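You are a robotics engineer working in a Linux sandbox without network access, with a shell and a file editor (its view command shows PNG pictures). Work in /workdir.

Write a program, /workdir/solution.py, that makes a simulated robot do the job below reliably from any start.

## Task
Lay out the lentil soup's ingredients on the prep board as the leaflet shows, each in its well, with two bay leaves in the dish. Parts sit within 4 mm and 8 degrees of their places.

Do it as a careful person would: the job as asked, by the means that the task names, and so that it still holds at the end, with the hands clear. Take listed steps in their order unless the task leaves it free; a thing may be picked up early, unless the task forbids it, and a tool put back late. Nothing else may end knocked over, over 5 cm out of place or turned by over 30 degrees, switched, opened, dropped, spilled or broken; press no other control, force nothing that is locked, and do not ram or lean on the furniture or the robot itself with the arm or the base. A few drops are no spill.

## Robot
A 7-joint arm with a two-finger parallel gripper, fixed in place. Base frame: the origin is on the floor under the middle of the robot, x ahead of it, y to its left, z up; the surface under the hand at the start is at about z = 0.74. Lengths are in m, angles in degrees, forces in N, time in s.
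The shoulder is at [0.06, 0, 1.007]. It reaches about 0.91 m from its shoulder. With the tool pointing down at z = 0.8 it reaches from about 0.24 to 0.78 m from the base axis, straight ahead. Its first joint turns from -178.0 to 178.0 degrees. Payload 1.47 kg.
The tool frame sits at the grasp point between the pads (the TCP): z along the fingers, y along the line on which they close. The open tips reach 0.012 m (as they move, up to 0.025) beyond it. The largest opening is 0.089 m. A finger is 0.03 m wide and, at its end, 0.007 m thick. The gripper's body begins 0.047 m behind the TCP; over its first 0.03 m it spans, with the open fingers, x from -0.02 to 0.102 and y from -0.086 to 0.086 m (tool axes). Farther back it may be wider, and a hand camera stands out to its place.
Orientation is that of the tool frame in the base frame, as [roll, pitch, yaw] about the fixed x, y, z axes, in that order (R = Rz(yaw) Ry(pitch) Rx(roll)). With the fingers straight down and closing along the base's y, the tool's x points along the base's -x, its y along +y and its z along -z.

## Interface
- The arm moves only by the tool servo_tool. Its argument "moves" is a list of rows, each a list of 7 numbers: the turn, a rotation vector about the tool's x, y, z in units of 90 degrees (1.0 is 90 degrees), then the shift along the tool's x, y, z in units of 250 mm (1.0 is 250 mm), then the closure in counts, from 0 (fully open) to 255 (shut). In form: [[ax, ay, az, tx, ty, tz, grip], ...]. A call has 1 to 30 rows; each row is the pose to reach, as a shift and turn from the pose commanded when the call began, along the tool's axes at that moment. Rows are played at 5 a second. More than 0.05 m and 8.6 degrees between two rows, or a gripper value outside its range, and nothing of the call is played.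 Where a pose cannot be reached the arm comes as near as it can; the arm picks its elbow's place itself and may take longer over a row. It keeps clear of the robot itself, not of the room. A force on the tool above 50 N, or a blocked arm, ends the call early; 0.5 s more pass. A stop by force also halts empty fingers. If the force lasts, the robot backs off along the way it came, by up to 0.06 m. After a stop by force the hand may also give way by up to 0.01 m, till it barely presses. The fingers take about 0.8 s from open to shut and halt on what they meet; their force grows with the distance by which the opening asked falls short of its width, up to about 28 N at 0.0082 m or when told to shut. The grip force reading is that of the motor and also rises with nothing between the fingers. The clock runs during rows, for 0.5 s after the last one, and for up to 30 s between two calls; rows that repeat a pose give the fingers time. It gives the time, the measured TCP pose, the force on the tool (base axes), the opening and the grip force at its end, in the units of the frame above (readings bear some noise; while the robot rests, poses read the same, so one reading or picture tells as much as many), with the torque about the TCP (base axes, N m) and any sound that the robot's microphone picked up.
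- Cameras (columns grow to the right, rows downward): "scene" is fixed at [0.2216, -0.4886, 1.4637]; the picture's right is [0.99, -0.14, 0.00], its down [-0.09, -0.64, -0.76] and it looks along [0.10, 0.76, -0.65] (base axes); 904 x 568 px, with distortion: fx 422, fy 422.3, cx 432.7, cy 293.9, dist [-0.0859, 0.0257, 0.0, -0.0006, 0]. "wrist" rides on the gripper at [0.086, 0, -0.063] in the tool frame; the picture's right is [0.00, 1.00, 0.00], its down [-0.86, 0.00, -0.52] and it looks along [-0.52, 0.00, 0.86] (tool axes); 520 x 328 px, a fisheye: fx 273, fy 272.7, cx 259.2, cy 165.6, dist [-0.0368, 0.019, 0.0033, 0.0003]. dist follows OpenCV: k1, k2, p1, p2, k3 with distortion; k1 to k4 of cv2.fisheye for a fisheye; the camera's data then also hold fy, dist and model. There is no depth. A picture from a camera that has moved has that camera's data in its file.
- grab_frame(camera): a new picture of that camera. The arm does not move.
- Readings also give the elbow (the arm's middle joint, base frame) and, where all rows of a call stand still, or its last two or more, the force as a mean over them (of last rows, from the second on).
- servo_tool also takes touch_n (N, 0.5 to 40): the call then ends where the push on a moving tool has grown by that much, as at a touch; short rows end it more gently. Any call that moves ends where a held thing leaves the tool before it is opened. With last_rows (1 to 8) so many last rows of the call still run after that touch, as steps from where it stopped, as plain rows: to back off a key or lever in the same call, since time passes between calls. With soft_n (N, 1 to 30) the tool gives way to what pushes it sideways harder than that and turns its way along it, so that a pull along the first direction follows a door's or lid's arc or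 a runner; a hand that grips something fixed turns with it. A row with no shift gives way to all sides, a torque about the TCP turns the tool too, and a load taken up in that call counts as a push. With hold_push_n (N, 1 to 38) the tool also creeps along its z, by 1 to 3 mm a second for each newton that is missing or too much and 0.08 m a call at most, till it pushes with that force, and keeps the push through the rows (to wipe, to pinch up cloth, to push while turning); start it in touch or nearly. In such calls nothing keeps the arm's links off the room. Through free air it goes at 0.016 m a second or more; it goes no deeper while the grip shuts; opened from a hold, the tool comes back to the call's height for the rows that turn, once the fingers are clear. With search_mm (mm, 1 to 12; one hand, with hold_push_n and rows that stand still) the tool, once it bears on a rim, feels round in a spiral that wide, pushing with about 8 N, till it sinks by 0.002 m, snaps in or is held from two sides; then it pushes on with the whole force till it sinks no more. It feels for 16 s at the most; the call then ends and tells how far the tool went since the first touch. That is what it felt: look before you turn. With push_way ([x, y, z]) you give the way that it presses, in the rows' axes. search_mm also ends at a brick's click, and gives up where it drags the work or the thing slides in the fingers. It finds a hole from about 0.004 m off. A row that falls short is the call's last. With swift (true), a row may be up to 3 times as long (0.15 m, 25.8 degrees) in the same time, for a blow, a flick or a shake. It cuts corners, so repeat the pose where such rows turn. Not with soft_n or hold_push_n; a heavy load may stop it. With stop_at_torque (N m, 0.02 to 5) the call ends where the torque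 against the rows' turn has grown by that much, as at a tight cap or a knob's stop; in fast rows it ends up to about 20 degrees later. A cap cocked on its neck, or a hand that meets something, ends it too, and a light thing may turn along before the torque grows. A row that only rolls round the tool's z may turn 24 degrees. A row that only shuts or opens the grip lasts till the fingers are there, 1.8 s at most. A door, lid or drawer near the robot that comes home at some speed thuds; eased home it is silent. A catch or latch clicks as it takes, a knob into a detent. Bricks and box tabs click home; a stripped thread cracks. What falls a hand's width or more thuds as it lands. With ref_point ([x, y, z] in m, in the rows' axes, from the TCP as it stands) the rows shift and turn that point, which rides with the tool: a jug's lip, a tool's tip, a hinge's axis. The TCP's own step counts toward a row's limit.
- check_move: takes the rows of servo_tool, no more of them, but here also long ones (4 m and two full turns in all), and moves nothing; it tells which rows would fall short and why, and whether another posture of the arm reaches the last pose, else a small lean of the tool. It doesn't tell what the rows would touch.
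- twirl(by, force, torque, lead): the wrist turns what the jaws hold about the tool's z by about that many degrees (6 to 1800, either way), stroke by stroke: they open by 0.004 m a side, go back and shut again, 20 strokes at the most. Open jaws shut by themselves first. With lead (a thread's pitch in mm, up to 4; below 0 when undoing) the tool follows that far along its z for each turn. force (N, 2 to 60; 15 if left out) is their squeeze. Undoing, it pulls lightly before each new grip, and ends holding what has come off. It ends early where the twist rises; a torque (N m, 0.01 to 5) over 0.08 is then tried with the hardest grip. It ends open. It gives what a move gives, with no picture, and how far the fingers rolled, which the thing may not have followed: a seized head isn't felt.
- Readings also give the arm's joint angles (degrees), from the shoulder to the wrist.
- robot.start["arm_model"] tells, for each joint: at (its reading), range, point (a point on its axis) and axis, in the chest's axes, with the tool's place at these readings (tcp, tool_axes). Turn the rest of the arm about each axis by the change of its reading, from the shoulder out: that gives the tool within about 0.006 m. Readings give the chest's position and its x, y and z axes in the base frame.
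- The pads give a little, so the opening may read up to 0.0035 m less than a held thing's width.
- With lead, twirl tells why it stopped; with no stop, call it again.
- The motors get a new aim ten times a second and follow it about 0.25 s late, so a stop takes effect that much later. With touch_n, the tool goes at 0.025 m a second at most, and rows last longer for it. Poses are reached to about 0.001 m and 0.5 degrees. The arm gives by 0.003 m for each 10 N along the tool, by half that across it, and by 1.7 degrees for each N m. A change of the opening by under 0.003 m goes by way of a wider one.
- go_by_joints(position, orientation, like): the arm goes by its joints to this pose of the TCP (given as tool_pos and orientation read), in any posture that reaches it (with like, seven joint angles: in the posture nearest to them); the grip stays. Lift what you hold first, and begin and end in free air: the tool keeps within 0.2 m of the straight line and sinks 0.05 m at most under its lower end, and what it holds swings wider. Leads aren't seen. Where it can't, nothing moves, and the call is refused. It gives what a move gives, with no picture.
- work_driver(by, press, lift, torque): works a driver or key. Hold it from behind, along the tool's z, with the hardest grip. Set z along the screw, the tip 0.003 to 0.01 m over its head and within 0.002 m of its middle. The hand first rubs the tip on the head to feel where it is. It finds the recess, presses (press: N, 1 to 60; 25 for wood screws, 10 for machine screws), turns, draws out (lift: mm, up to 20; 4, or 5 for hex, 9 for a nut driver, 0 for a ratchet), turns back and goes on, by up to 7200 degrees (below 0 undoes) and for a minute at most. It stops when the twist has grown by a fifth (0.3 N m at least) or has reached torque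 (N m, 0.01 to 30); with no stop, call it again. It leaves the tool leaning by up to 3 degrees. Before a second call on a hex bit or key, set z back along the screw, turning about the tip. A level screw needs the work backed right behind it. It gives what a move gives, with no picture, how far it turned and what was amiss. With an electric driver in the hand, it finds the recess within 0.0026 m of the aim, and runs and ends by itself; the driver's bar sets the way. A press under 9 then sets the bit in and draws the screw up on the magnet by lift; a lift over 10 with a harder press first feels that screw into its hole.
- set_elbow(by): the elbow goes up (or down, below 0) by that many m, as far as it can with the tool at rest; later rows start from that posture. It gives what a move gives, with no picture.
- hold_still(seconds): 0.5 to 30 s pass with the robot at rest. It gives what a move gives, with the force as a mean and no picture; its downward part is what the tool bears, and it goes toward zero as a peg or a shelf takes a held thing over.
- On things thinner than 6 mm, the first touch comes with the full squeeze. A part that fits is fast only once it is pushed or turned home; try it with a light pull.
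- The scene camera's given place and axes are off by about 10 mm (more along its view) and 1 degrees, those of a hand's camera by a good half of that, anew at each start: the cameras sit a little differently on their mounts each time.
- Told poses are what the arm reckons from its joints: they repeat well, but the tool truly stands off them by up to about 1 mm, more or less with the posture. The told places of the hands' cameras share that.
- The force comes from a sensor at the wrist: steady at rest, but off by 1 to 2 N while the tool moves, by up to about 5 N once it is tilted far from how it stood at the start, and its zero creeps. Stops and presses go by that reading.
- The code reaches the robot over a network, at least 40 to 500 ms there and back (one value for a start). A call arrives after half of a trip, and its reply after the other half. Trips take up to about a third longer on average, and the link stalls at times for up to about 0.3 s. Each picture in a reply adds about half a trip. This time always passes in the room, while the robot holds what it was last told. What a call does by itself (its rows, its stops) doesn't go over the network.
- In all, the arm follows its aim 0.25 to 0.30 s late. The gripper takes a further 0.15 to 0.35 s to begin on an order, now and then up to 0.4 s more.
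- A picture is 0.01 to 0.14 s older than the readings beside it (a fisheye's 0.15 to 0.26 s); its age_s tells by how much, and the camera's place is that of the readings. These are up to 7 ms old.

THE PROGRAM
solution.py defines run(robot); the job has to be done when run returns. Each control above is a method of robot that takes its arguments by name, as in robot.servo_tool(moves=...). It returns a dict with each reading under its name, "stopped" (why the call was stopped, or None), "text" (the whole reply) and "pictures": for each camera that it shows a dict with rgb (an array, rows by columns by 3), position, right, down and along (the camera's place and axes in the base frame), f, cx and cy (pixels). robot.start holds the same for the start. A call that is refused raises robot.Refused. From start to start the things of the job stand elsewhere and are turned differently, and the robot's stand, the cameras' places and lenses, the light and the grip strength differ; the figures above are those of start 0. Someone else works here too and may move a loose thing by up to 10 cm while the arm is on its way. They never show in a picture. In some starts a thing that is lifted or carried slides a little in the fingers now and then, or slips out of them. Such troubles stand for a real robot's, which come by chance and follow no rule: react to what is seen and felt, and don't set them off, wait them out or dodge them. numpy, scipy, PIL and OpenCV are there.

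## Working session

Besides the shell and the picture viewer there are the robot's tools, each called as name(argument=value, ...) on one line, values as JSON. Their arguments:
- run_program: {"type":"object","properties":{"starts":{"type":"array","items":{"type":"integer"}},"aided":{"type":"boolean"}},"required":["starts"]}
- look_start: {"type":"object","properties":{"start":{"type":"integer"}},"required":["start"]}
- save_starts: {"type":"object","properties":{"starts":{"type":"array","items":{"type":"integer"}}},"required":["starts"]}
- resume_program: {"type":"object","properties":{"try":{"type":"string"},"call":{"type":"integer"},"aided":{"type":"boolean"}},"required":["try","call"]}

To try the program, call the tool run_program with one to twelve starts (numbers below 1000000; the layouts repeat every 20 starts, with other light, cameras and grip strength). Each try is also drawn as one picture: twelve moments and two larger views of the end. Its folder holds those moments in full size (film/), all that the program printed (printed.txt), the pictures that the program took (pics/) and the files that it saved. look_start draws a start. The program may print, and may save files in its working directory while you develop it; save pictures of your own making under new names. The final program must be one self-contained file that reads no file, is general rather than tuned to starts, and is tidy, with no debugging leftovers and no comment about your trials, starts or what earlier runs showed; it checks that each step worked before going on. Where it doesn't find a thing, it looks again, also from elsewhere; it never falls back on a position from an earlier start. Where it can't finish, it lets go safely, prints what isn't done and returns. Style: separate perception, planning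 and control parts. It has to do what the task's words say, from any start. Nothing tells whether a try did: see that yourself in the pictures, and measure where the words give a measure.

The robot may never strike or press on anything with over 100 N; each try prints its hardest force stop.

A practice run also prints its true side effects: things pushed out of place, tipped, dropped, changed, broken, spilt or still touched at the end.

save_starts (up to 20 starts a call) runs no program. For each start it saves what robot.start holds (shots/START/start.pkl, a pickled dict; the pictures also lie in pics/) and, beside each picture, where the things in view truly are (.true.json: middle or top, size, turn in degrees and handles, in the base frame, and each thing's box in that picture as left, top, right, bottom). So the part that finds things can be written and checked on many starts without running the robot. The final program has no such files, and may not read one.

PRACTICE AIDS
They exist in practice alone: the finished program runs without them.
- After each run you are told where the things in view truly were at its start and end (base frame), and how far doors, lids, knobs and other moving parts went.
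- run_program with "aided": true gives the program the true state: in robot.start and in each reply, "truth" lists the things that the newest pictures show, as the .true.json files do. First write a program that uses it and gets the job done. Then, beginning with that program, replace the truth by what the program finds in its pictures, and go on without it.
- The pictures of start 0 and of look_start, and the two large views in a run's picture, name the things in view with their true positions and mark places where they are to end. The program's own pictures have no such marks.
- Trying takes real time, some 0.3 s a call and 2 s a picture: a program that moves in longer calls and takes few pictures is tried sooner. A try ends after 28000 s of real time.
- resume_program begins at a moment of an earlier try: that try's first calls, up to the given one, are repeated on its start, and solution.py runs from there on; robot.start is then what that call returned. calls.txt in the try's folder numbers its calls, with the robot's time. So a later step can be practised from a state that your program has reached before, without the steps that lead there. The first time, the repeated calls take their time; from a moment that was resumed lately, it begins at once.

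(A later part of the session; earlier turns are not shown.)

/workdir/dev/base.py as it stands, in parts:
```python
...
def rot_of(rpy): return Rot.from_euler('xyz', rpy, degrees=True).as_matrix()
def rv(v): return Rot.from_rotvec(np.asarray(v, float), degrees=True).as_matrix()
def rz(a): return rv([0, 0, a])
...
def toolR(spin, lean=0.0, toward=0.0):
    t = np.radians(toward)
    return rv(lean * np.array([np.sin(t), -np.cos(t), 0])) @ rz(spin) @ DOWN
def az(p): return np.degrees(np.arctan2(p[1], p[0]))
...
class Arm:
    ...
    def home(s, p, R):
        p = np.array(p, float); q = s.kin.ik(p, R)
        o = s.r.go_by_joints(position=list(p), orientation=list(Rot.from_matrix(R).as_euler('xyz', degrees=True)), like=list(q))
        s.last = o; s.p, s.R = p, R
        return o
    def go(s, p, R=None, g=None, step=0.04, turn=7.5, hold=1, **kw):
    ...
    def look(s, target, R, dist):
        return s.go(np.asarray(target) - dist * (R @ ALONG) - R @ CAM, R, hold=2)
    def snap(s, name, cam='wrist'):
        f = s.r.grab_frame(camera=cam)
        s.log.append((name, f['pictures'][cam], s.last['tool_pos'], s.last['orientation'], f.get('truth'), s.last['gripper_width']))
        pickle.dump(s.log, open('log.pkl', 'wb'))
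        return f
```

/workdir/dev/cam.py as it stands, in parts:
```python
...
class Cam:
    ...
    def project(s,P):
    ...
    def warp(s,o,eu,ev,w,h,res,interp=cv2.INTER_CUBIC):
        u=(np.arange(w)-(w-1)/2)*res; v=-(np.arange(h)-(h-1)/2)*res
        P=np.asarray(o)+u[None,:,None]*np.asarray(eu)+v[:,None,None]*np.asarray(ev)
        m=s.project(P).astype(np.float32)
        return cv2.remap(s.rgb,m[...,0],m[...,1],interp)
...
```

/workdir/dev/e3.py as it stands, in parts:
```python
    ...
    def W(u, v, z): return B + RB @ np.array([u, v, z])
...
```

View /workdir/v/a.png

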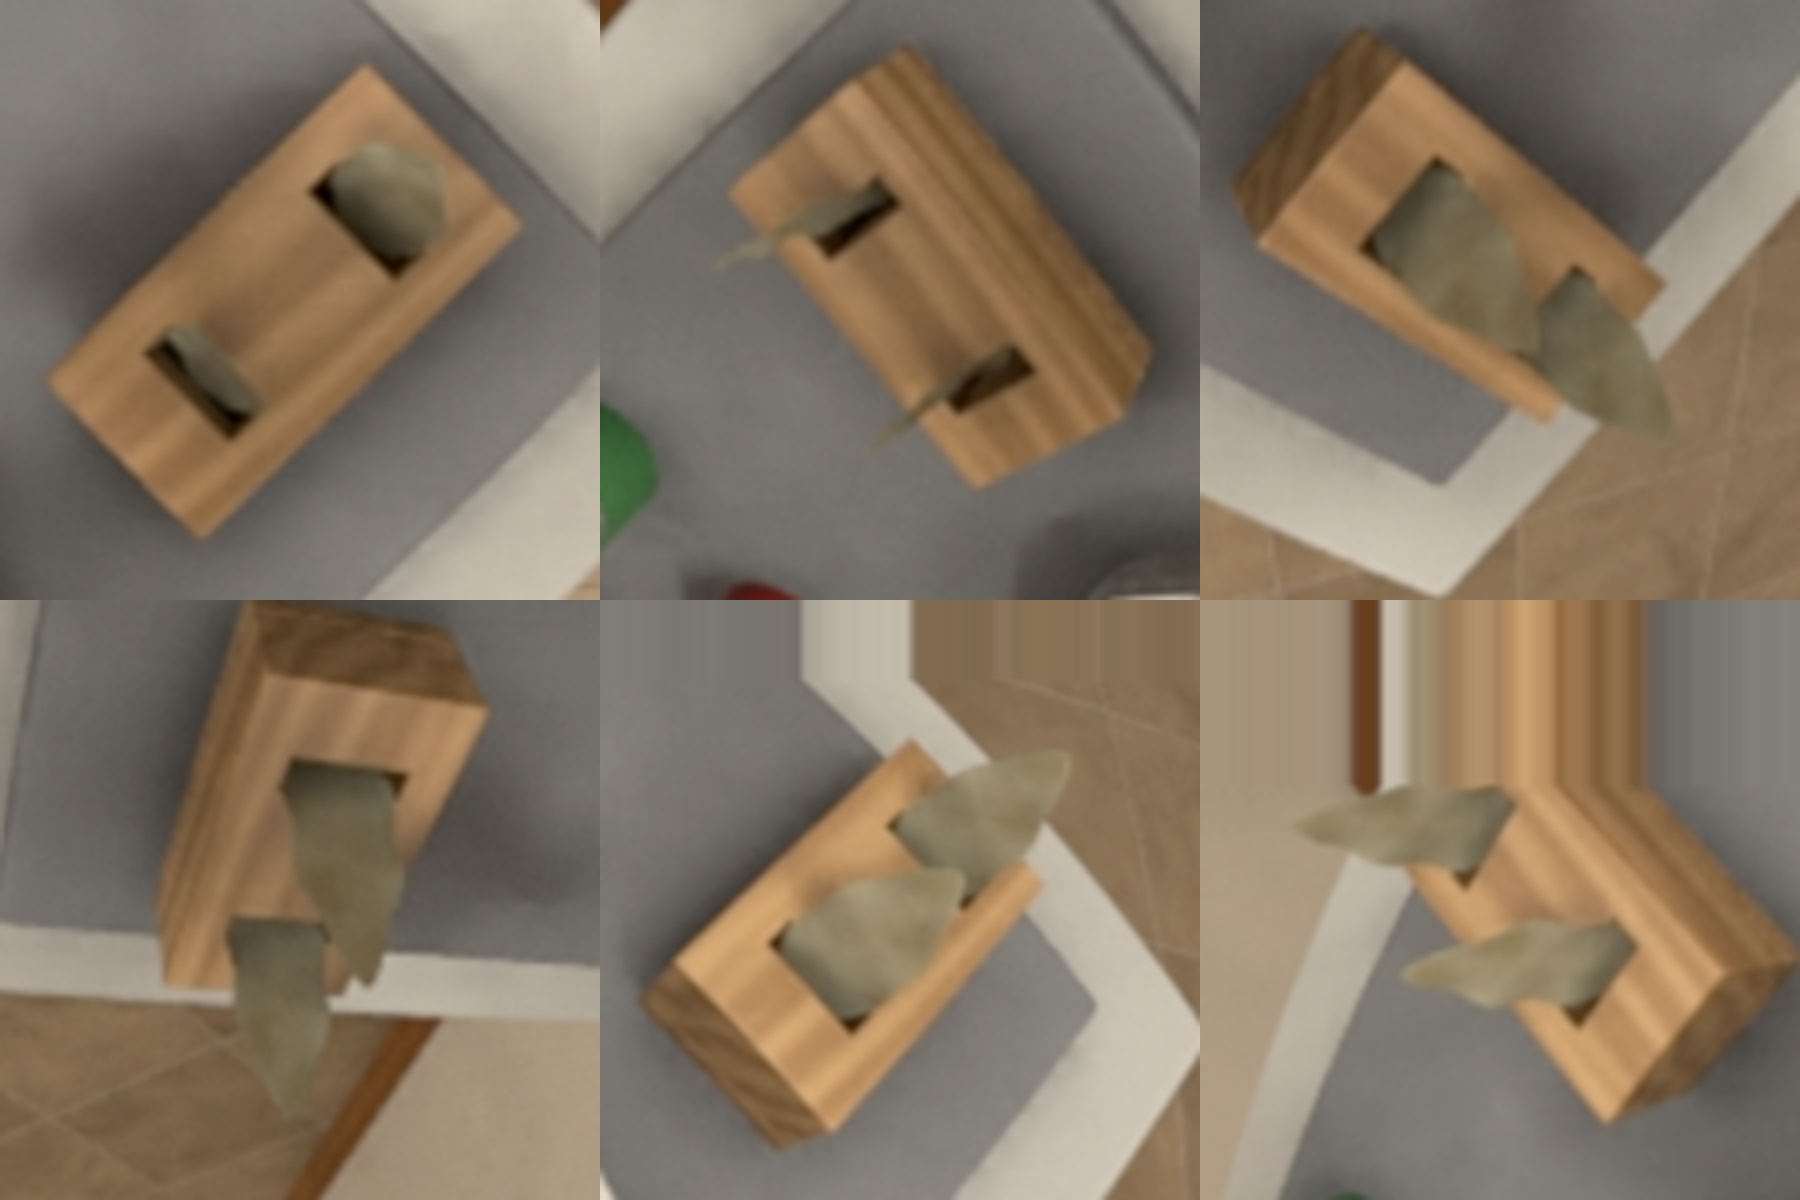

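```bash
cd /workdir/dev; cat > cal1.py <<'EOF'
from base import *; from cam import *
from scipy.optimize import least_squares
from scipy.ndimage import map_coordinates, gaussian_filter
import sys
L=pickle.load(open('../runs/005_start16/log.pkl','rb'))
# wells: u, v, r / rect half sizes
G=np.array([-.135,.08,.030, -.05,.08,.022, .025,.08,.022, .10,.08,.022,  -.135,0,.023, -.062,0,.029, .008,.005,.027, .078,.015,.027, .127,-.07,.043,
   -.10,-.082,.07,.019, .027,-.082,.045,.026, .18,.125])
def outline(G):
    P=[];N=[];I=[]
    for i in range(9):
        u,v,r=G[3*i:3*i+3];t=np.linspace(0,2*np.pi,40,endpoint=False);n=np.c_[np.cos(t),np.sin(t)]
        P.append([u,v]+r*n);N.append(-n);I+= [i]*40
    for j,(u,v,a,b,s) in enumerate([(*G[27:31],-1),(*G[31:35],-1),(0,0,*G[35:37],1)]):
        for n in ([1,0],[-1,0],[0,1],[0,-1]):
            k=30 if j==2 else 12
            t=np.linspace(-.88,.88,k);n=np.array(n,float)
            P.append([u,v]+(n+t[:,None]*n[::-1])*[a,b]);N.append(np.tile(n*s,(k,1)));I+=[9+j]*k
    P=np.vstack(P);N=np.vstack(N)
    return np.c_[P,0*P[:,0]],np.c_[N,0*P[:,0]],np.array(I)
def cam(l,h):
    c=Cam(l[1]); c.c=c.c+h[3:6]@c.R; c.R=rv(h[:3])@c.R
    if len(h)>6: c.f=c.f*(1+h[6]); c.pp=c.pp+h[7:9]
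    return c
def world(P,b): return P@rz(b[3]).T+b[:3]
if __name__=='__main__':
  x=np.r_[np.zeros(6),.528,.222,.772,-45,G]
  views=L[:10]
  for it,rng in enumerate([10,7,4,3,2.5,2.5]):
    obs=[]
    for l in views:
        c=cam(l,x[:6]);P,N,I=outline(x[10:]);W=world(P,x[6:10]);Nw=N@rz(x[9]).T
        uv=c.project(W);T=np.cross(Nw,[0,0,1]);t=c.project(W+1e-4*T)-uv;t/=np.linalg.norm(t,axis=1)[:,None]
        n=np.c_[-t[:,1],t[:,0]];n*=np.sign(np.sum(n*(c.project(W+1e-4*Nw)-uv),1))[:,None]
        g=c.rgb[:,:,0].astype(float)
        s=np.arange(-rng-1,rng+1.01,.25);q=uv[:,None]+s[None,:,None]*n[:,None]
        pr=map_coordinates(g,[q[...,1],q[...,0]],order=1,cval=0)
        d=-gaussian_filter(pr,(0,2.5),order=(0,1))
        k=d[:,4:-4].argmax(1)+4;r=np.arange(len(k));a,b,cc=d[r,k-1],d[r,k],d[r,k+1]
        off=s[k]+.25*.5*(a-cc)/np.minimum(a-2*b+cc,-1e-9)
        ok=(pr.min(1)>35)&(b>1.0)&(k>4)&(k<len(s)-5)
        obs.append((ok,uv+off[:,None]*n,n))
    def res(x):
        P,N,I=outline(x[10:]);W=world(P,x[6:10])
        return np.concatenate([np.sum((cam(l,x[:6]).project(W[ok])-q[ok])*n[ok],1) for l,(ok,q,n) in zip(views,obs)])
    r=least_squares(res,x,loss='cauchy',f_scale=max(.3,rng/6),x_scale='jac');x=r.x
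    print(it,len(r.fun),np.median(abs(r.fun)),np.round(x[:10],4))
  print(np.round(x[10:37].reshape(9,3)*1000,1),np.round(x[37:]*1000,1))
  np.save('cal16.npy',x)
  RB=rz(x[9]); im=cam(L[0],x[:6]).warp(x[6:9],RB[:,0],RB[:,1],1000,700,.0004)[:,:,::-1].copy()
  P,N,I=outline(x[10:])
  for p in P: cv2.circle(im,(int(round(p[0]/.0004+499.5)),int(round(-p[1]/.0004+349.5))),1,(255,0,0),-1)
  cv2.imwrite('../v/a.png',im)
  k=0
  for ok,q,n in obs: print(ok.sum(),np.round(np.median(abs(r.fun[k:k+ok.sum()])),2),end='; '); k+=ok.sum()
EOF
python3 cal1.py
```

```text
0 5057 0.14709466449559894 [ 3.01100e-01 -2.76800e-01  7.03700e-01 -1.30000e-03  1.10000e-03
 -1.30000e-03  5.28700e-01  2.22300e-01  7.70900e-01 -4.49218e+01]
1 5217 0.12090201701727912 [ 3.08600e-01 -2.86300e-01  6.95100e-01 -1.40000e-03  1.10000e-03
 -1.30000e-03  5.28700e-01  2.22300e-01  7.70900e-01 -4.49252e+01]
2 5279 0.12041915296742542 [ 3.08800e-01 -2.83500e-01  6.96300e-01 -1.30000e-03  1.10000e-03
 -1.20000e-03  5.28700e-01  2.22300e-01  7.70900e-01 -4.49222e+01]
3 5294 0.1200831400636046 [ 3.09500e-01 -2.82800e-01  6.97000e-01 -1.30000e-03  1.10000e-03
 -1.20000e-03  5.28700e-01  2.22300e-01  7.70900e-01 -4.49215e+01]
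4 5308 0.11967400332933555 [ 3.10100e-01 -2.82100e-01  6.97900e-01 -1.30000e-03  1.10000e-03
 -1.20000e-03  5.28700e-01  2.22300e-01  7.70900e-01 -4.49196e+01]
5 5308 0.11963110511942684 [ 3.10100e-01 -2.82100e-01  6.97900e-01 -1.30000e-03  1.10000e-03
 -1.20000e-03  5.28700e-01  2.22300e-01  7.70900e-01 -4.49196e+01]
[[-134.8   81.8   28.7]
 [ -50.    81.8   20.7]
 [  24.9   81.8   20.8]
 [  99.9   81.9   20.8]
 [-134.8   -0.    24.7]
 [ -61.9   -0.    28.2]
 [   8.     6.    26.7]
 [  77.9   16.    26.7]
 [ 126.8  -69.9   41.7]] [-99.8 -81.9  69.7  18.8  27.  -81.9  44.8  25.8 180.1 125.1]
548 0.1; 526 0.13; 491 0.12; 485 0.12; 527 0.1; 526 0.16; 553 0.11; 537 0.11; 553 0.14; 562 0.11; 
```

View /workdir/v/a.png

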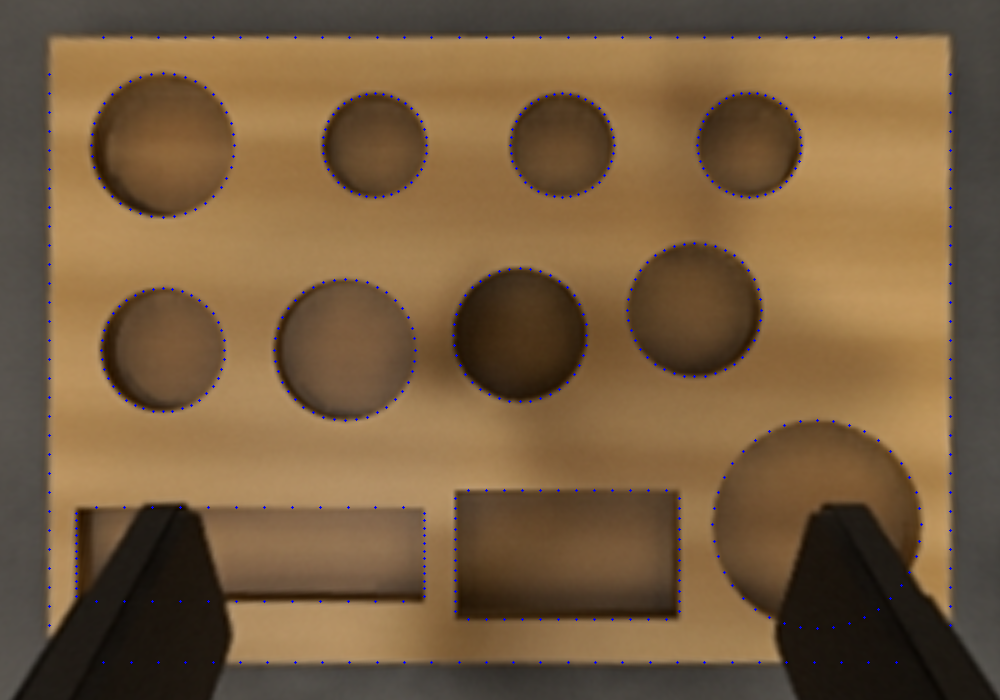

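```bash
cd /workdir/dev; cat > e4.py <<'EOF'
def run(robot):
    a = Arm(robot)
    sc = robot.start['pictures']['scene']
    c, al = np.array(sc['position']), np.array(sc['along'])
    print(c, al)
    T = c + 0.36 * al
    sp = az(al)
    o = a.home([0.48, 0.18, 1.02], toolR(45))
    elev = np.degrees(np.arcsin(-al[2]))
    T = T + np.array([0, 0, -0.04])
    R = toolR(sp, 30, sp + 180)
    a.go(T, R)
    for g in (0, 64, 128, 192, 255):
        o = a.go(T, R, g, hold=6); a.snap('g', 'scene'); a.snap('g')
        print(g, o['gripper_width'], o['grip_force'], o['tool_pos'], o['orientation'])
    a.go(T, toolR(sp + 90, 30, sp + 180), 128, hold=3); a.snap('side', 'scene')
    a.go(T, toolR(sp + 180, 30, sp + 180), 128, hold=3); a.snap('front', 'scene')
    for g in list(range(0, 255, 16)) + [250, 255]:
        o = a.go(T, None, g, hold=2); print(g, o['gripper_width'], o['grip_force'], o['clock'])
EOF
cat base.py e4.py > ../solution.py
```

```text
(no output)
```

run_program(starts=[2], aided=true)

```text
start 2: the program ran to its end; ended at 66 s after 40 calls; force stops 0; side effects: none; picture: runs/006_start2/film.png
truly, at the start (base frame, m): prep board middle [0.539, 0.221, 0.762], turned -44.0 degrees; sausage link middle [0.207, 0.446, 0.766], turned 42.0 degrees; squash quarter middle [0.422, 0.488, 0.772], turned -36.0 degrees; baby potato middle [0.227, 0.368, 0.772], turned 26.0 degrees; baby potato middle [0.302, 0.329, 0.772], turned 61.0 degrees; pearl onion middle [0.329, 0.564, 0.778], turned -24.0 degrees; salad tomato middle [0.331, 0.43, 0.774], turned -44.0 degrees; lentil jar middle [0.799, 0.122, 0.795], turned -44.0 degrees; oregano tin middle [0.843, -0.033, 0.771], turned -44.0 degrees; cumin tin middle [0.725, 0.061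, 0.771], turned -44.0 degrees; coriander tin middle [0.867, 0.063, 0.771], turned -44.0 degrees; herb dish middle [0.657, -0.034, 0.766], turned -44.0 degrees; fresh bay leaf middle [0.724, -0.12, 0.787], turned -49.0 degrees; fresh bay leaf middle [0.752, -0.148, 0.787], turned -49.0 degrees
truly, at the end (base frame, m): prep board middle [0.539, 0.221, 0.762], turned -44.0 degrees; sausage link middle [0.207, 0.446, 0.766], turned 42.0 degrees; squash quarter middle [0.422, 0.488, 0.772], turned -36.0 degrees; baby potato middle [0.227, 0.368, 0.772], turned 26.0 degrees; baby potato middle [0.302, 0.329, 0.772], turned 61.0 degrees; pearl onion middle [0.329, 0.564, 0.778], turned -24.0 degrees; salad tomato middle [0.331, 0.43, 0.774], turned -44.0 degrees; lentil jar middle [0.799, 0.122, 0.795], turned -44.0 degrees; oregano tin middle [0.843, -0.033, 0.771], turned -44.0 degrees; cumin tin middle [0.725, 0.061, 0.771], turned -44.0 degrees; coriander tin middle [0.867, 0.063, 0.771], turned -44.0 degrees; herb dish middle [0.657, -0.034, 0.766], turned -44.0 degrees; fresh bay leaf middle [0.724, -0.12, 0.787], turned -49.0 degrees; fresh bay leaf middle [0.752, -0.148, 0.787], turned -49.0 degrees; slate board middle [0.539, 0.221, 0.759], turned -44.0 degrees; recipe leaflet middle [0.757, 0.436, 0.873], turned -45.0 degrees
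[0.3967 0.4956 1.2994] [-0.2239 -0.2877 -0.9312]
0 0.0888 0.0 [0.3156, 0.3919, 0.9241] [180.0, 29.9, -128.0]
64 0.0668 0.1 [0.3156, 0.3919, 0.9241] [180.0, 29.9, -128.0]
128 0.044 0.0 [0.3156, 0.3919, 0.9241] [180.0, 29.9, -128.0]
192 0.022 0.0 [0.3156, 0.3919, 0.9241] [180.0, 29.9, -128.0]
255 0.0 22.2 [0.3156, 0.3919, 0.9241] [180.0, 29.9, -128.0]
0 0.0888 0.0 35.7
16 0.0827 0.1 37.5
32 0.0776 0.0 39.8
48 0.0724 0.1 41.3
64 0.0664 0.0 42.9
80 0.0603 0.0 44.7
96 0.0556 0.1 46.2
112 0.0496 0.1 48.0
128 0.0444 0.1 49.5
144 0.0384 0.0 51.3
160 0.0336 0.0 53.1
176 0.028 0.0 55.4
192 0.022 0.1 57.1
208 0.016 0.0 58.9
224 0.0108 0.1 60.6
240 0.006 0.0 62.2
250 0.0024 0.0 64.6
255 0.0 22.7 65.9
```

```bash
cd /workdir/dev; python3 -c "
from base import *; from cam import *
L=pickle.load(open('../runs/006_start2/log.pkl','rb'))
def f(i,ax):
    l=L[i];c=Cam(l[1]);R=rot_of(l[3]);p=np.array(l[2]);e=R[:,ax]
    res=.0005;im=c.warp(p-.09*R[:,2],e,-R[:,2],560,560,res)
    im=np.clip((im/255.)**.6*280,0,255).astype(np.uint8)[:,:,::-1].copy()
    for k in range(-14,15,2):
        x=int(279.5+k*.01/res);cv2.line(im,(x,0),(x,560),(0,255,255) if k else (0,0,255),1) if k%4==0 else None
    for k in range(-22,6,2):
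        y=int(279.5+(k*.01+.09)/res)
        if k%4==0: cv2.line(im,(0,y),(560,y),(0,255,255) if k else (0,0,255),1);cv2.putText(im,str(k*10),(0,y),0,.4,(0,0,255))
    return im
cv2.imwrite('../v/a.png',np.vstack([np.hstack([f(0,1),f(4,1),f(8,1)]),np.hstack([f(10,0),f(11,1),cv2.resize(np.vstack([L[5][1]['rgb'],L[9][1]['rgb']])[:,:,::-1],(560,560))])]))
"
```

```text
(no output)
```

View /workdir/v/a.png

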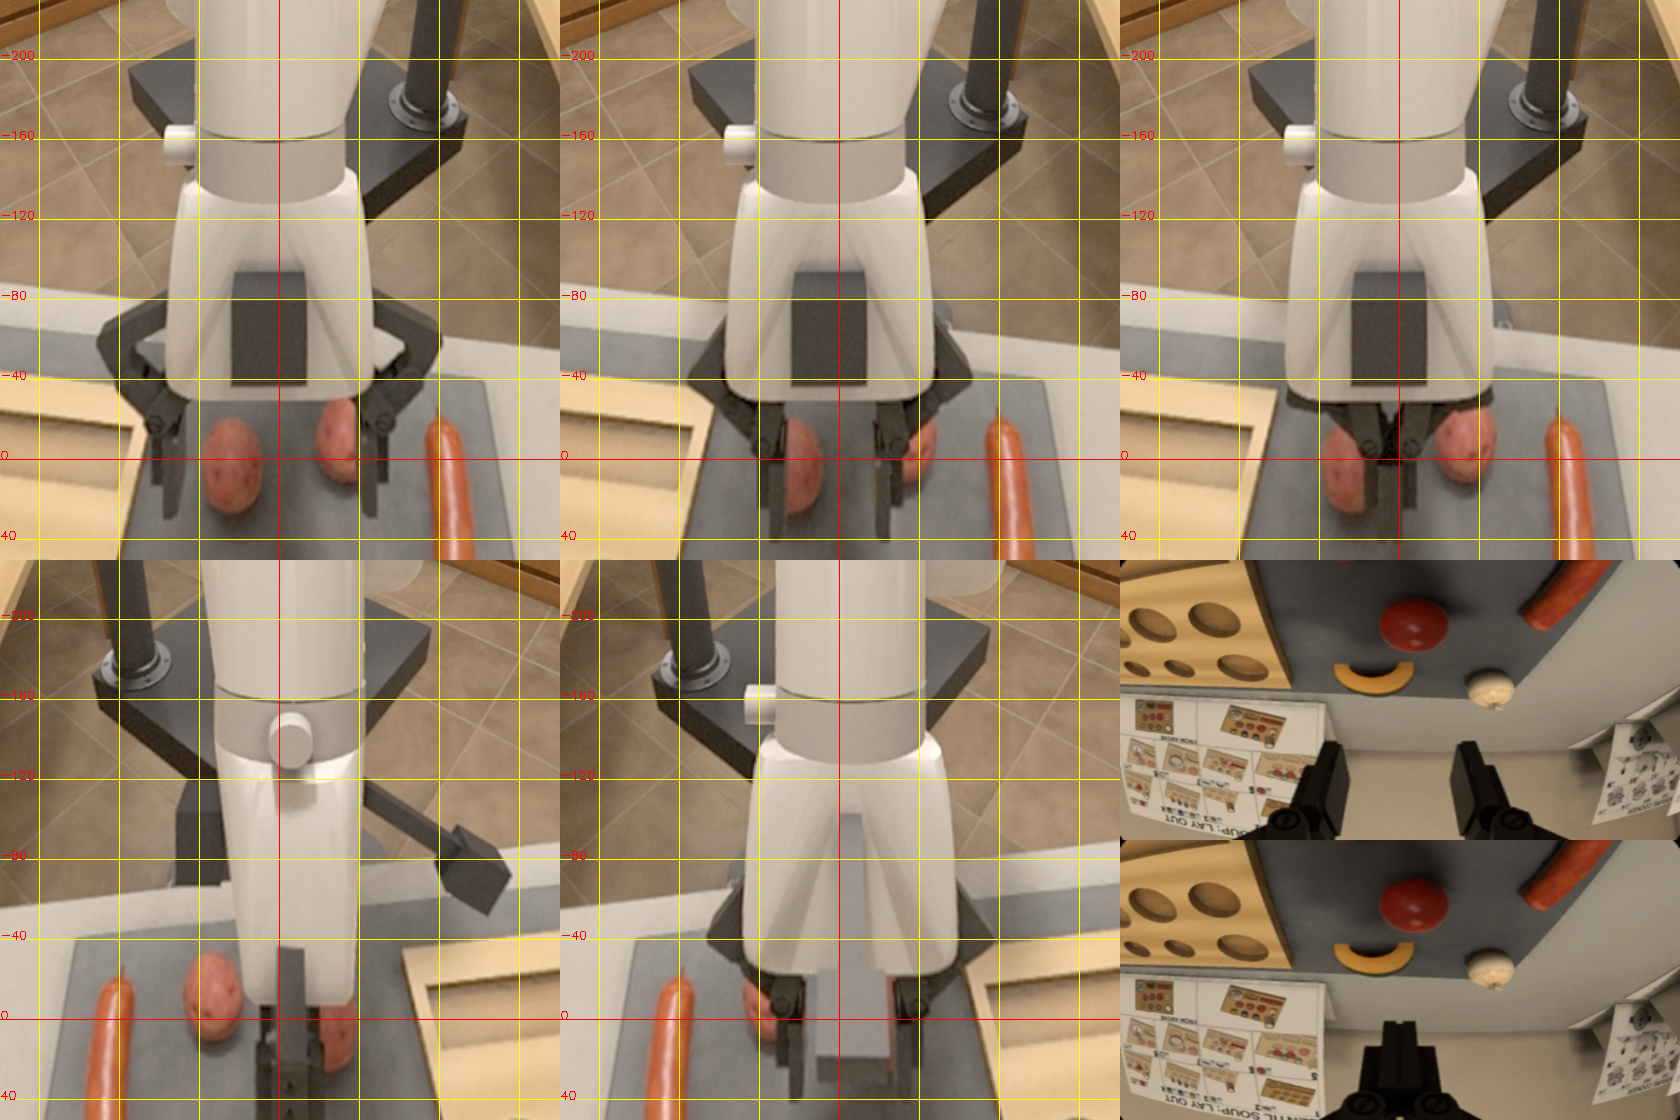

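```bash
cd /workdir/dev; cat > exp.py <<'EOF'
B = np.array([0.5285, 0.2222, 0.0]); RB = rz(-45)
def W(u, v, z): return B + RB @ np.array([u, v, z])
def tip(w): return 0.012 + np.sqrt(0.055**2 - (w / 2 - 0.009)**2) - 0.042
def cnt(w): return float(np.clip(255 * (1 - w / 0.0888), 0, 255))
UP = np.array([0, 0, 1.0])
def rep(a, name, tag):
    f = a.snap(tag); o = a.last
    out = []
    for t in f['truth']:
        if name in t['name']:
            c = RB.T @ (np.array(t['centre']) - B)
            out.append((np.round(c * 1000).tolist(), t['yaw'] + 45, t['tilt'], t['foot_top_z']))
    print(tag, 'w', o['gripper_width'], 'gf', o['grip_force'], 'F', o['wrist_force'], 'tcp', np.round(RB.T @ (np.array(o['tool_pos']) - B) * 1000, 1), out)
EOF
cat > e5.py <<'EOF'
def run(robot):
    a = Arm(robot)
    o = a.home([0.48, 0.18, 1.0], toolR(45))
    a.go(W(.127, -.07, .83), toolR(45), 250)
    for P, z in ((W(.127, -.07, 0), .755), (W(.15, .02, 0), .765), (W(.1, -.15, 0), .745)):
        a.go(P + UP * .81); o = a.go(P + UP * (z + tip(0)), touch_n=2, step=0.003); print(o['text'].replace('\n', '; ')[:330]); print('tip z', o['tool_pos'][2] - tip(0), o['wrist_force'])
        a.go(a.p + UP * .03)
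    # squash
    c = W(-.27, .11, 0); R = toolR(-45 + 8)
    a.go(W(.1, -.15, .88)); a.go(c + UP * .88, R, cnt(.065))
    p = c + UP * (.752 + .013 + tip(.04))
    a.go(p); rep(a, 'squash', 'down')
    a.go(p, g=cnt(.036), hold=3); rep(a, 'squash', 'shut')
    a.go(p + UP * .07); rep(a, 'squash', 'lift')
    q = W(.027, -.082, p[2] + .07); a.go(q, toolR(-45)); rep(a, 'squash', 'over')
    a.go(W(.027, -.082, p[2] + .025)); a.go(W(.027, -.082, p[2]), touch_n=2); rep(a, 'squash', 'touch')
    a.go(a.p, g=cnt(.058), hold=2); a.go(a.p + UP * .08); rep(a, 'squash', 'left')
    # dish: rim pinch at the +u side
    for side in (1,):
        R = toolR(45, 18, -45 + 180)
        t = W(.262 + .0405, -.1, .781 - .013)
        p = t - R[:, 2] * tip(0)
        a.go(p + UP * .08, R, cnt(.024)); a.go(p - R[:, 2] * .03); a.go(p, touch_n=3); rep(a, 'dish', 'down')
        a.go(p, g=255, hold=3); rep(a, 'dish', 'shut')
        a.go(p + UP * .05); rep(a, 'dish', 'lift')
        d = W(.127, -.07, 0) - W(.262, -.1, 0)
        a.go(p + d + UP * .05); rep(a, 'dish', 'over')
        a.go(p + d + UP * .025); a.go(p + d, touch_n=2); rep(a, 'dish', 'touch')
        a.go(a.p, g=cnt(.012), hold=2); a.go(a.p - R[:, 2] * .08); rep(a, 'dish', 'left')
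    # leaves
    for u, v in ((.370, .011), (.410, -.011)):
        R = toolR(45, 12, 135)
        t = W(u, -.1155, .787) - R[:, 2] * 0.012
        p = t - R[:, 2] * tip(0)
        a.go(p + UP * .08, R, cnt(.022)); a.go(p - R[:, 2] * .03); a.go(p); rep(a, 'leaf', 'down')
        a.go(p, g=255, hold=3); rep(a, 'leaf', 'shut')
        a.go(p - R[:, 2] * .04); rep(a, 'leaf', 'lift')
        R = toolR(45, 45, 135)
        foot = W(.127 - .029, -.07 + v, .768)
        p = foot - R[:, 2] * (0.042 + tip(0))
        a.go(p + UP * .06, R); rep(a, 'leaf', 'over')
        a.go(p + UP * .01); a.go(p, touch_n=1, step=.002); rep(a, 'leaf', 'touch')
        a.go(a.p, g=cnt(.008), hold=2); rep(a, 'leaf', 'open')
        a.go(a.p - R[:, 2] * .025, step=.003); rep(a, 'leaf', 'back')
        a.look(W(.127, -.07, .77), toolR(45, 31, 45), .16); rep(a, 'leaf', 'left')
EOF
cat base.py exp.py e5.py > ../solution.py
```

```text
(no output)
```

run_program(starts=[16], aided=true)

```text
start 16: the program ran to its end; ended at 104 s after 81 calls; force stops 0; side effects: none; picture: runs/007_start16/film.png
truly, at the start (base frame, m): prep board middle [0.528, 0.222, 0.762], turned -45.0 degrees; sausage link middle [0.199, 0.452, 0.766], turned 41.0 degrees; squash quarter middle [0.415, 0.491, 0.772], turned -37.0 degrees; baby potato middle [0.219, 0.374, 0.772], turned 25.0 degrees; baby potato middle [0.293, 0.334, 0.772], turned 60.0 degrees; pearl onion middle [0.323, 0.568, 0.778], turned -25.0 degrees; salad tomato middle [0.323, 0.434, 0.774], turned -45.0 degrees; lentil jar middle [0.786, 0.119, 0.795], turned -45.0 degrees; oregano tin middle [0.829, -0.036, 0.771], turned -45.0 degrees; cumin tin middle [0.712, 0.059, 0.771], turned -45.0 degrees; coriander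 tin middle [0.853, 0.059, 0.771], turned -45.0 degrees; herb dish middle [0.643, -0.034, 0.766], turned -45.0 degrees; fresh bay leaf middle [0.708, -0.121, 0.787], turned -50.0 degrees; fresh bay leaf middle [0.736, -0.15, 0.787], turned -50.0 degrees; slate board middle [0.528, 0.222, 0.759], turned -45.0 degrees; paprika tin middle [0.772, 0.013, 0.771], turned -45.0 degrees
truly, at the end (base frame, m): prep board middle [0.528, 0.222, 0.762], turned -45.0 degrees; sausage link middle [0.199, 0.452, 0.766], turned 41.0 degrees; squash quarter middle [0.489, 0.145, 0.78], turned -45.0 degrees; baby potato middle [0.219, 0.374, 0.772], turned 25.0 degrees; baby potato middle [0.293, 0.334, 0.772], turned 60.0 degrees; pearl onion middle [0.323, 0.568, 0.778], turned -25.0 degrees; salad tomato middle [0.323, 0.434, 0.774], turned -45.0 degrees; lentil jar middle [0.786, 0.119, 0.795], turned -45.0 degrees; oregano tin middle [0.829, -0.036, 0.771], turned -45.0 degrees; cumin tin middle [0.712, 0.059, 0.771], turned -45.0 degrees; coriander tin middle [0.853, 0.059, 0.771], turned -45.0 degrees; herb dish middle [0.568, 0.083, 0.774], turned -45.0 degrees; fresh bay leaf middle [0.574, 0.093, 0.766], turned -47.0 degrees; fresh bay leaf middle [0.736, -0.15, 0.787], turned -50.0 degrees; slate board middle [0.528, 0.222, 0.759], turned -45.0 degrees; paprika tin middle [0.772, 0.013, 0.771], turned -45.0 degrees
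6.0, 826.0], -5.0, 75, [0.796, 0.855]), ([410.0, -116.0, 787.0], -5.0, 77, [0.757, 0.817])]
over w 0.0016 gf 22.3 F [-0.4, 0.3, 0.0] tcp [145.2 -59.  875.6] [([119.0, -59.0, 850.0], -2.0, 42, [0.829, 0.872]), ([410.0, -116.0, 787.0], -5.0, 77, [0.757, 0.817])]
touch w 0.0016 gf 22.0 F [-0.1, 0.4, 0.2] tcp [145.  -58.6 815.6] [([119.0, -58.0, 790.0], -1.0, 42, [0.768, 0.811]), ([410.0, -116.0, 787.0], -5.0, 77, [0.757, 0.817])]
open w 0.008 gf 0.0 F [-0.2, 0.5, 0.2] tcp [145.1 -58.5 815.8] [([119.0, -59.0, 785.0], -1.0, 45, [0.762, 0.807]), ([410.0, -116.0, 787.0], -5.0, 77, [0.757, 0.817])]
back w 0.008 gf 0.1 F [-0.4, 0.3, -0.2] tcp [162.6 -58.5 833.4] [([124.0, -59.0, 766.0], -2.0, 3, [0.763, 0.768]), ([410.0, -116.0, 787.0], -5.0, 77, [0.757, 0.817])]
left w 0.008 gf 0.0 F [-0.1, 0.2, 0.2] tcp [ 127.4 -110.9  832.4] [([124.0, -59.0, 766.0], -2.0, 3, [0.763, 0.768]), ([410.0, -116.0, 787.0], -5.0, 77, [0.757, 0.817])]
   stop/short: None [-0.0198  0.0203 -0.0068]
   stop/short: None [-0.021   0.0209  0.0369]
   stop/short: None [-0.0136  0.0114  0.0455]
down w 0.0221 gf 0.1 F [-0.1, 0.1, 1.3] tcp [ 399.9 -117.   868. ] [([124.0, -59.0, 766.0], -2.0, 3, [0.763, 0.768]), ([410.0, -116.0, 787.0], -5.0, 77, [0.757, 0.817])]
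   stop/short: None [-0.012   0.0091  0.0321]
shut w 0.0 gf 21.7 F [0.1, 0.2, 0.2] tcp [ 402.6 -117.5  854.6] [([124.0, -59.0, 766.0], -2.0, 3, [0.763, 0.768]), ([410.0, -116.0, 787.0], -5.0, 77, [0.757, 0.817])]
   stop/short: None [-0.0179  0.015  -0.0071]
lift w 0.0 gf 21.1 F [0.0, 0.1, 0.2] tcp [ 402.6 -117.5  854.5] [([124.0, -59.0, 766.0], -2.0, 3, [0.763, 0.768]), ([410.0, -116.0, 787.0], -5.0, 77, [0.757, 0.817])]
over w 0.0 gf 20.9 F [0.0, 0.3, -0.2] tcp [144.3 -79.7 874.7] [([124.0, -59.0, 766.0], -2.0, 3, [0.763, 0.768]), ([410.0, -116.0, 787.0], -5.0, 77, [0.757, 0.817])]
touch w 0.0 gf 21.6 F [-0.5, 0.3, 0.1] tcp [145.3 -80.1 814. ] [([124.0, -59.0, 766.0], -2.0, 3, [0.763, 0.768]), ([410.0, -116.0, 787.0], -5.0, 77, [0.757, 0.817])]
open w 0.008 gf 0.0 F [-0.4, 0.4, 0.2] tcp [145.2 -80.2 814.1] [([124.0, -59.0, 766.0], -2.0, 3, [0.763, 0.768]), ([410.0, -116.0, 787.0], -5.0, 77, [0.757, 0.817])]
back w 0.008 gf 0.0 F [-0.4, 0.3, 0.2] tcp [162.5 -80.2 831.9] [([124.0, -59.0, 766.0], -2.0, 3, [0.763, 0.768]), ([410.0, -116.0, 787.0], -5.0, 77, [0.757, 0.817])]
left w 0.008 gf 0.0 F [0.0, -0.1, 0.4] tcp [ 127.1 -110.5  830.7] [([124.0, -59.0, 766.0], -2.0, 3, [0.763, 0.768]), ([410.0, -116.0, 787.0], -5.0, 77, [0.757, 0.817])]
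```

```bash
cd /workdir; head -32 runs/007_start16/printed.txt | cut -c1-330; cd dev; python3 -c "
from base import *
L=pickle.load(open('../runs/007_start16/log.pkl','rb'))
ims=[]
for i,l in enumerate(L):
    im=l[1]['rgb'][:,:,::-1].copy(); cv2.putText(im,str(i)+l[0],(5,25),0,.8,(0,255,255),2); ims.append(im)
sel=[0,2,3,6,8,10,12,14,15,16,18,19]
cv2.imwrite('../v/a.png',np.vstack([np.hstack([ims[j] for j in sel[i:i+3]]) for i in range(0,12,3)]))
"
```

```text
   stop/short: stopped in row 11: the force on the tool changed by as much as was asked; the commanded pose now lies on the row's line, as far along as the tool got [-0.      0.0004  0.0053]
clock: 9.2; tool_pos: [0.5688, 0.0833, 0.7846]; orientation: [179.9, -0.2, 45.1]; wrist_force: [-0.2, -0.1, 0.5]; torque: [0.02, 0.01, 0.01]; gripper_width: 0.0019; grip_force: 0.6; joint angles: [13.6, 24.0, -4.5, 118.1, 3.0, 37.8, -37.9]; elbow: [0.223, 0.0352, 1.253]; joints allow a turn about the tool's z of: [250.0, -180.0]
tip z 0.7603413601349979 [-0.2, -0.1, 0.5]
   stop/short: stopped in row 6: the force on the tool changed by as much as was asked; the commanded pose now lies on the row's line, as far along as the tool got [ 0.0004 -0.0006  0.0072]
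clock: 13.7; tool_pos: [0.6491, 0.1297, 0.7965]; orientation: [-179.9, 0.0, 45.1]; wrist_force: [0.2, 0.2, 0.4]; torque: [-0.01, -0.01, 0.01]; gripper_width: 0.0019; grip_force: 0.1; joint angles: [14.9, 37.0, -3.1, 94.0, 2.5, 49.1, -34.2]; elbow: [0.272, 0.0537, 1.2089]; joints allow a turn about the tool's z of: [240.0, -170.0
tip z 0.7722413601349979 [0.2, 0.2, 0.4]
   stop/short: stopped in row 14: the force on the tool changed by as much as was asked; the commanded pose now lies on the row's line, as far along as the tool got [-0.0005 -0.      0.0075]
clock: 20.7; tool_pos: [0.4926, 0.0454, 0.7768]; orientation: [-180.0, 0.0, 45.1]; wrist_force: [0.0, -0.4, 0.6]; torque: [-0.01, -0.05, -0.01]; gripper_width: 0.0019; grip_force: 0.6; joint angles: [10.5, 13.5, -4.4, 136.2, 2.1, 30.4, -40.6]; elbow: [0.1779, 0.0179, 1.2799]; joints allow a turn about the tool's z of: [260.0, -1
tip z 0.752541360134998 [0.0, -0.4, 0.6]
down w 0.0653 gf 0.1 F [0.0, -0.2, 0.1] tcp [-269.1  110.7  788.1] [([-270.0, 110.0, 772.0], 8.0, 0, [0.752, 0.792])]
shut w 0.0371 gf 3.0 F [0.0, 0.0, 0.1] tcp [-269.3  110.7  788.5] [([-270.0, 110.0, 772.0], 8.0, 0, [0.752, 0.792])]
lift w 0.0371 gf 2.7 F [-0.2, -0.1, -0.6] tcp [-269.1  111.2  859.2] [([-270.0, 111.0, 843.0], 8.0, 0, [0.823, 0.863])]
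over w 0.0371 gf 3.0 F [0.0, -0.1, -0.5] tcp [ 27.4 -82.4 858.9] [([26.0, -83.0, 843.0], 0.0, 0, [0.822, 0.863])]
   stop/short: stopped in row 1: the force on the tool changed by as much as was asked; the commanded pose now lies on the row's line, as far along as the tool got [-0.0001 -0.      0.007 ]
touch w 0.0378 gf 3.1 F [-0.1, 0.0, -0.3] tcp [ 26.9 -82.1 795.9] [([26.0, -83.0, 780.0], 0.0, 0, [0.76, 0.8])]
left w 0.0579 gf 0.2 F [0.1, 0.3, 0.2] tcp [ 27.2 -81.4 876.7] [([27.0, -83.0, 780.0], 0.0, 0, [0.76, 0.8])]
down w 0.024 gf 0.1 F [-0.1, -0.1, 0.3] tcp [310.  -99.8 791.3] [([262.0, -100.0, 766.0], 0.0, 0, [0.752, 0.781])]
shut w 0.0058 gf 24.9 F [-0.3, 0.2, 0.4] tcp [310.  -99.7 791.6] [([262.0, -100.0, 767.0], 0.0, 0, [0.752, 0.782])]
lift w 0.0061 gf 25.7 F [0.1, -0.2, -0.6] tcp [309.9 -99.3 841.4] [([262.0, -100.0, 817.0], 0.0, 0, [0.802, 0.832])]
over w 0.0058 gf 25.4 F [0.0, -0.1, -0.4] tcp [174.9 -69.6 841.1] [([128.0, -70.0, 817.0], 0.0, 0, [0.802, 0.831])]
   stop/short: stopped in row 1: the force on the tool changed by as much as was asked; the commanded pose now lies on the row's line, as far along as the tool got [-0.0001  0.0002  0.009 ]
touch w 0.0058 gf 25.1 F [0.1, 0.1, -0.5] tcp [174.7 -69.9 800.1] [([127.0, -70.0, 775.0], 0.0, 0, [0.76, 0.79])]
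left w 0.0122 gf 0.1 F [0.0, 0.2, 0.2] tcp [200.3 -69.7 877.6] [([126.0, -70.0, 774.0], 0.0, 0, [0.76, 0.789])]
down w 0.0221 gf 0.0 F [0.2, 0.2, 0.4] tcp [ 377.5 -116.   822.7] [([370.0, -116.0, 787.0], -5.0, 77, [0.757, 0.817]), ([410.0, -116.0, 787.0], -5.0, 77, [0.757, 0.817])]
shut w 0.0016 gf 22.0 F [-0.8, 0.8, 0.4] tcp [ 377.4 -115.8  823.1] [([370.0, -116.0, 787.0], -5.0, 77, [0.757, 0.817]), ([410.0, -116.0, 787.0], -5.0, 77, [0.757, 0.817])]
lift w 0.0016 gf 21.7 F [0.1, 0.0, 0.2] tcp [ 385.  -116.3  861.4] [([377.0, -116.0, 826.0], -5.0, 75, [0.796, 0.855]), ([410.0, -116.0, 787.0], -5.0, 77, [0.757, 0.817])]
over w 0.0016 gf 22.3 F [-0.4, 0.3, 0.0] tcp [145.2 -59.  875.6] [([119.0, -59.0, 850.0], -2.0, 42, [0.829, 0.872]), ([410.0, -116.0, 787.0], -5.0, 77, [0.757, 0.817])]
touch w 0.0016 gf 22.0 F [-0.1, 0.4, 0.2] tcp [145.  -58.6 815.6] [([119.0, -58.0, 790.0], -1.0, 42, [0.768, 0.811]), ([410.0, -116.0, 787.0], -5.0, 77, [0.757, 0.817])]
open w 0.008 gf 0.0 F [-0.2, 0.5, 0.2] tcp [145.1 -58.5 815.8] [([119.0, -59.0, 785.0], -1.0, 45, [0.762, 0.807]), ([410.0, -116.0, 787.0], -5.0, 77, [0.757, 0.817])]
back w 0.008 gf 0.1 F [-0.4, 0.3, -0.2] tcp [162.6 -58.5 833.4] [([124.0, -59.0, 766.0], -2.0, 3, [0.763, 0.768]), ([410.0, -116.0, 787.0], -5.0, 77, [0.757, 0.817])]
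left w 0.008 gf 0.0 F [-0.1, 0.2, 0.2] tcp [ 127.4 -110.9  832.4] [([124.0, -59.0, 766.0], -2.0, 3, [0.763, 0.768]), ([410.0, -116.0, 787.0], -5.0, 77, [0.757, 0.817])]
   stop/short: None [-0.0198  0.0203 -0.0068]
```

View /workdir/v/a.png

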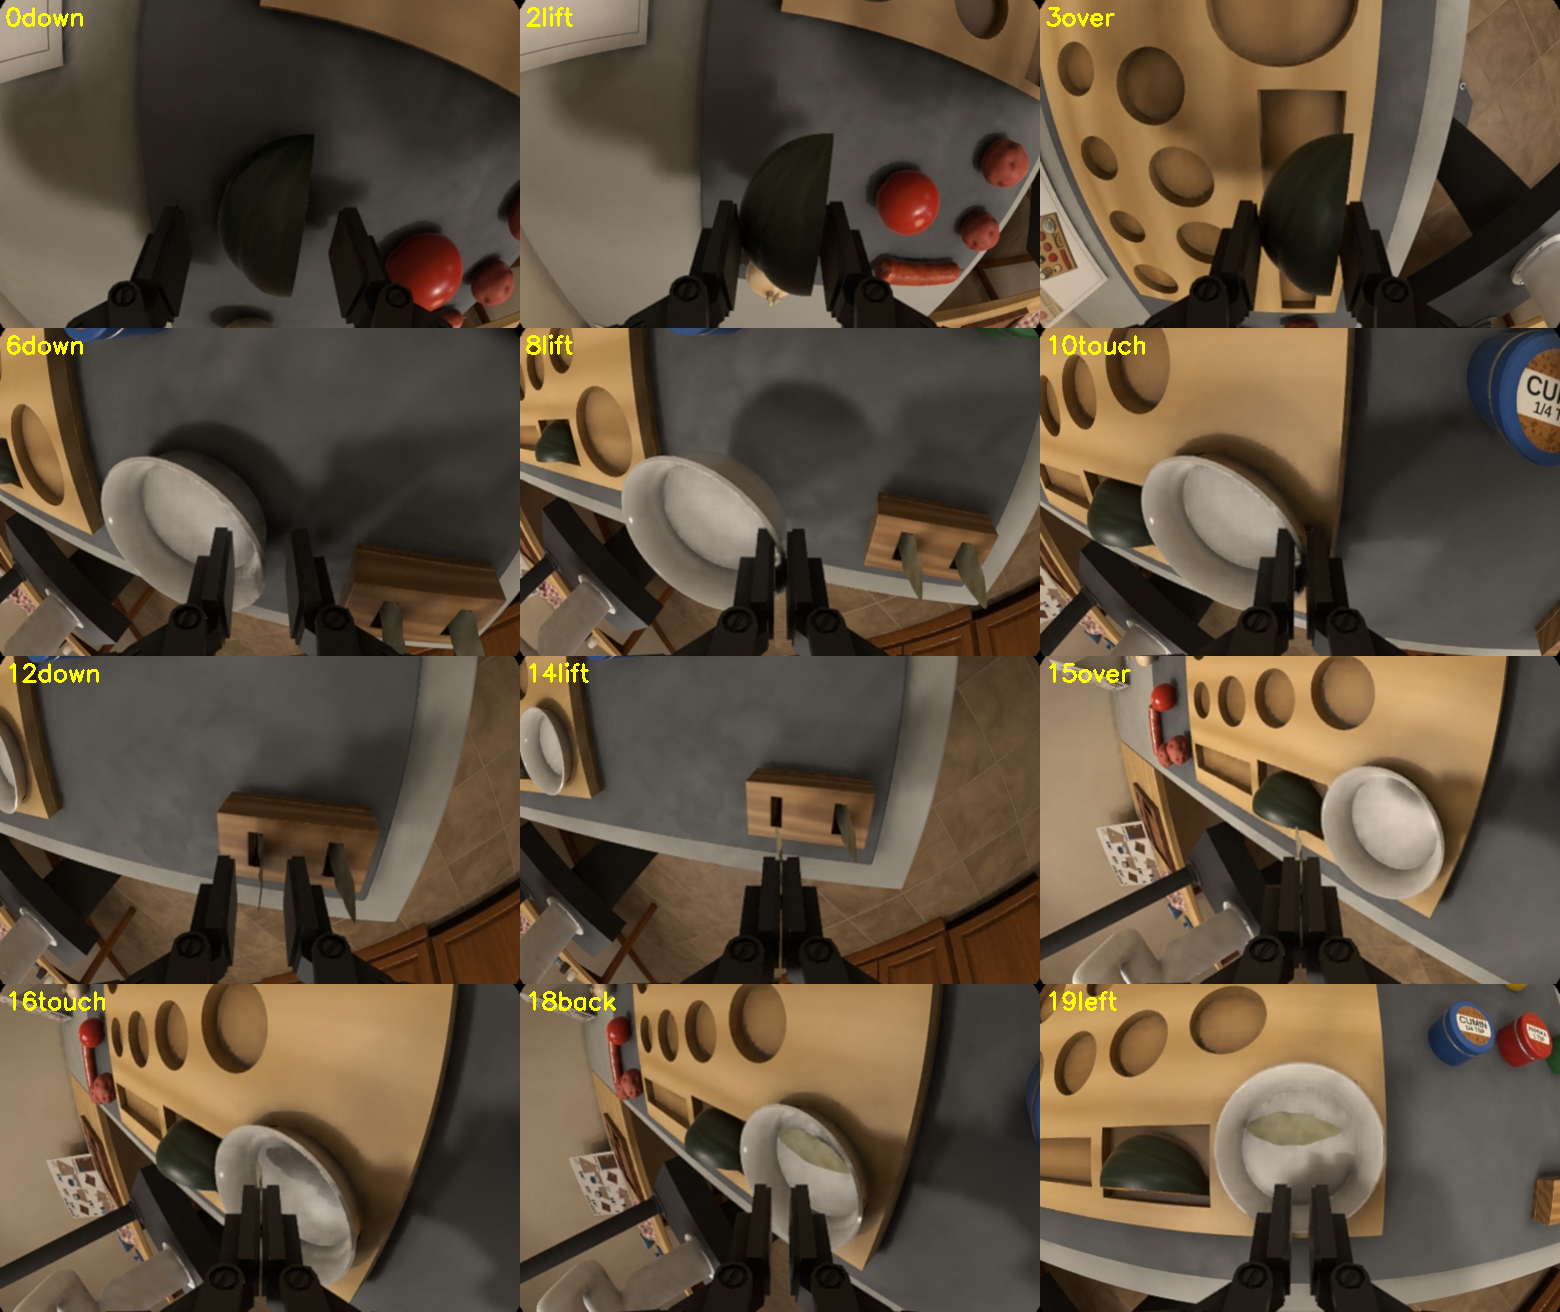

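```bash
cd /workdir/dev; cat > ds.py <<'EOF'
from base import *; from cam import *; from cal1 import cam
L=pickle.load(open('../runs/005_start16/log.pkl','rb'))
X=np.load('cal16.npy')
def W(u,v,z): return np.array([X[6],X[7],X[8]-.772])+rz(X[9])@np.array([u,v,z])
POS={'sausage': (-.395, -.07, .766), 'pot1': (-.326, -.111, .772), 'pot2': (-.245, -.087, .772), 'tomato': (-.295, .005, .774), 'onion': (-.39, .1, .778), 'squash': (-.27, .11, .772),'dish':(.262,-.1,.766),'cumin':(.245,.015,.771),'jar':(.255,.11,.795),'green':(.395,.03,.771),'yellow':(.345,.115,.771)}
def face(i,P,size=.1,n=300):
    c=cam(L[i],X[:6]);P=W(*P);d=P-c.c;d/=np.linalg.norm(d);eu=np.cross(d,[0,0,1.]);eu/=np.linalg.norm(eu);ev=np.cross(eu,d)
    im=c.warp(P,eu,ev,n,n,size/n); im=np.clip((im/255.)**.8*280,0,255).astype(np.uint8)[:,:,::-1].copy()
    cv2.putText(im,f'{i} el{np.degrees(np.arcsin(-d[2])):.0f}',(3,14),0,.5,(0,255,255));return im
EOF
python3 -c "
from ds import *
rows=[[face(i,POS['jar'],.12) for i in (52,53,55,48)]+[face(i,POS['cumin'],.07) for i in (48,51)],
[face(i,POS['onion'],.075) for i in (30,31,27,37)]+[face(i,POS['tomato'],.075) for i in (26,17)],
[face(i,POS['squash'],.1) for i in (35,36,37,25,28,32)],
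[face(i,POS['sausage'],.14) for i in (10,12,13)]+[face(i,POS['dish'],.12) for i in (41,42,45)]]
cv2.imwrite('../v/a.png',np.vstack([np.hstack(r) for r in rows]))
"
```

```text
(no output)
```

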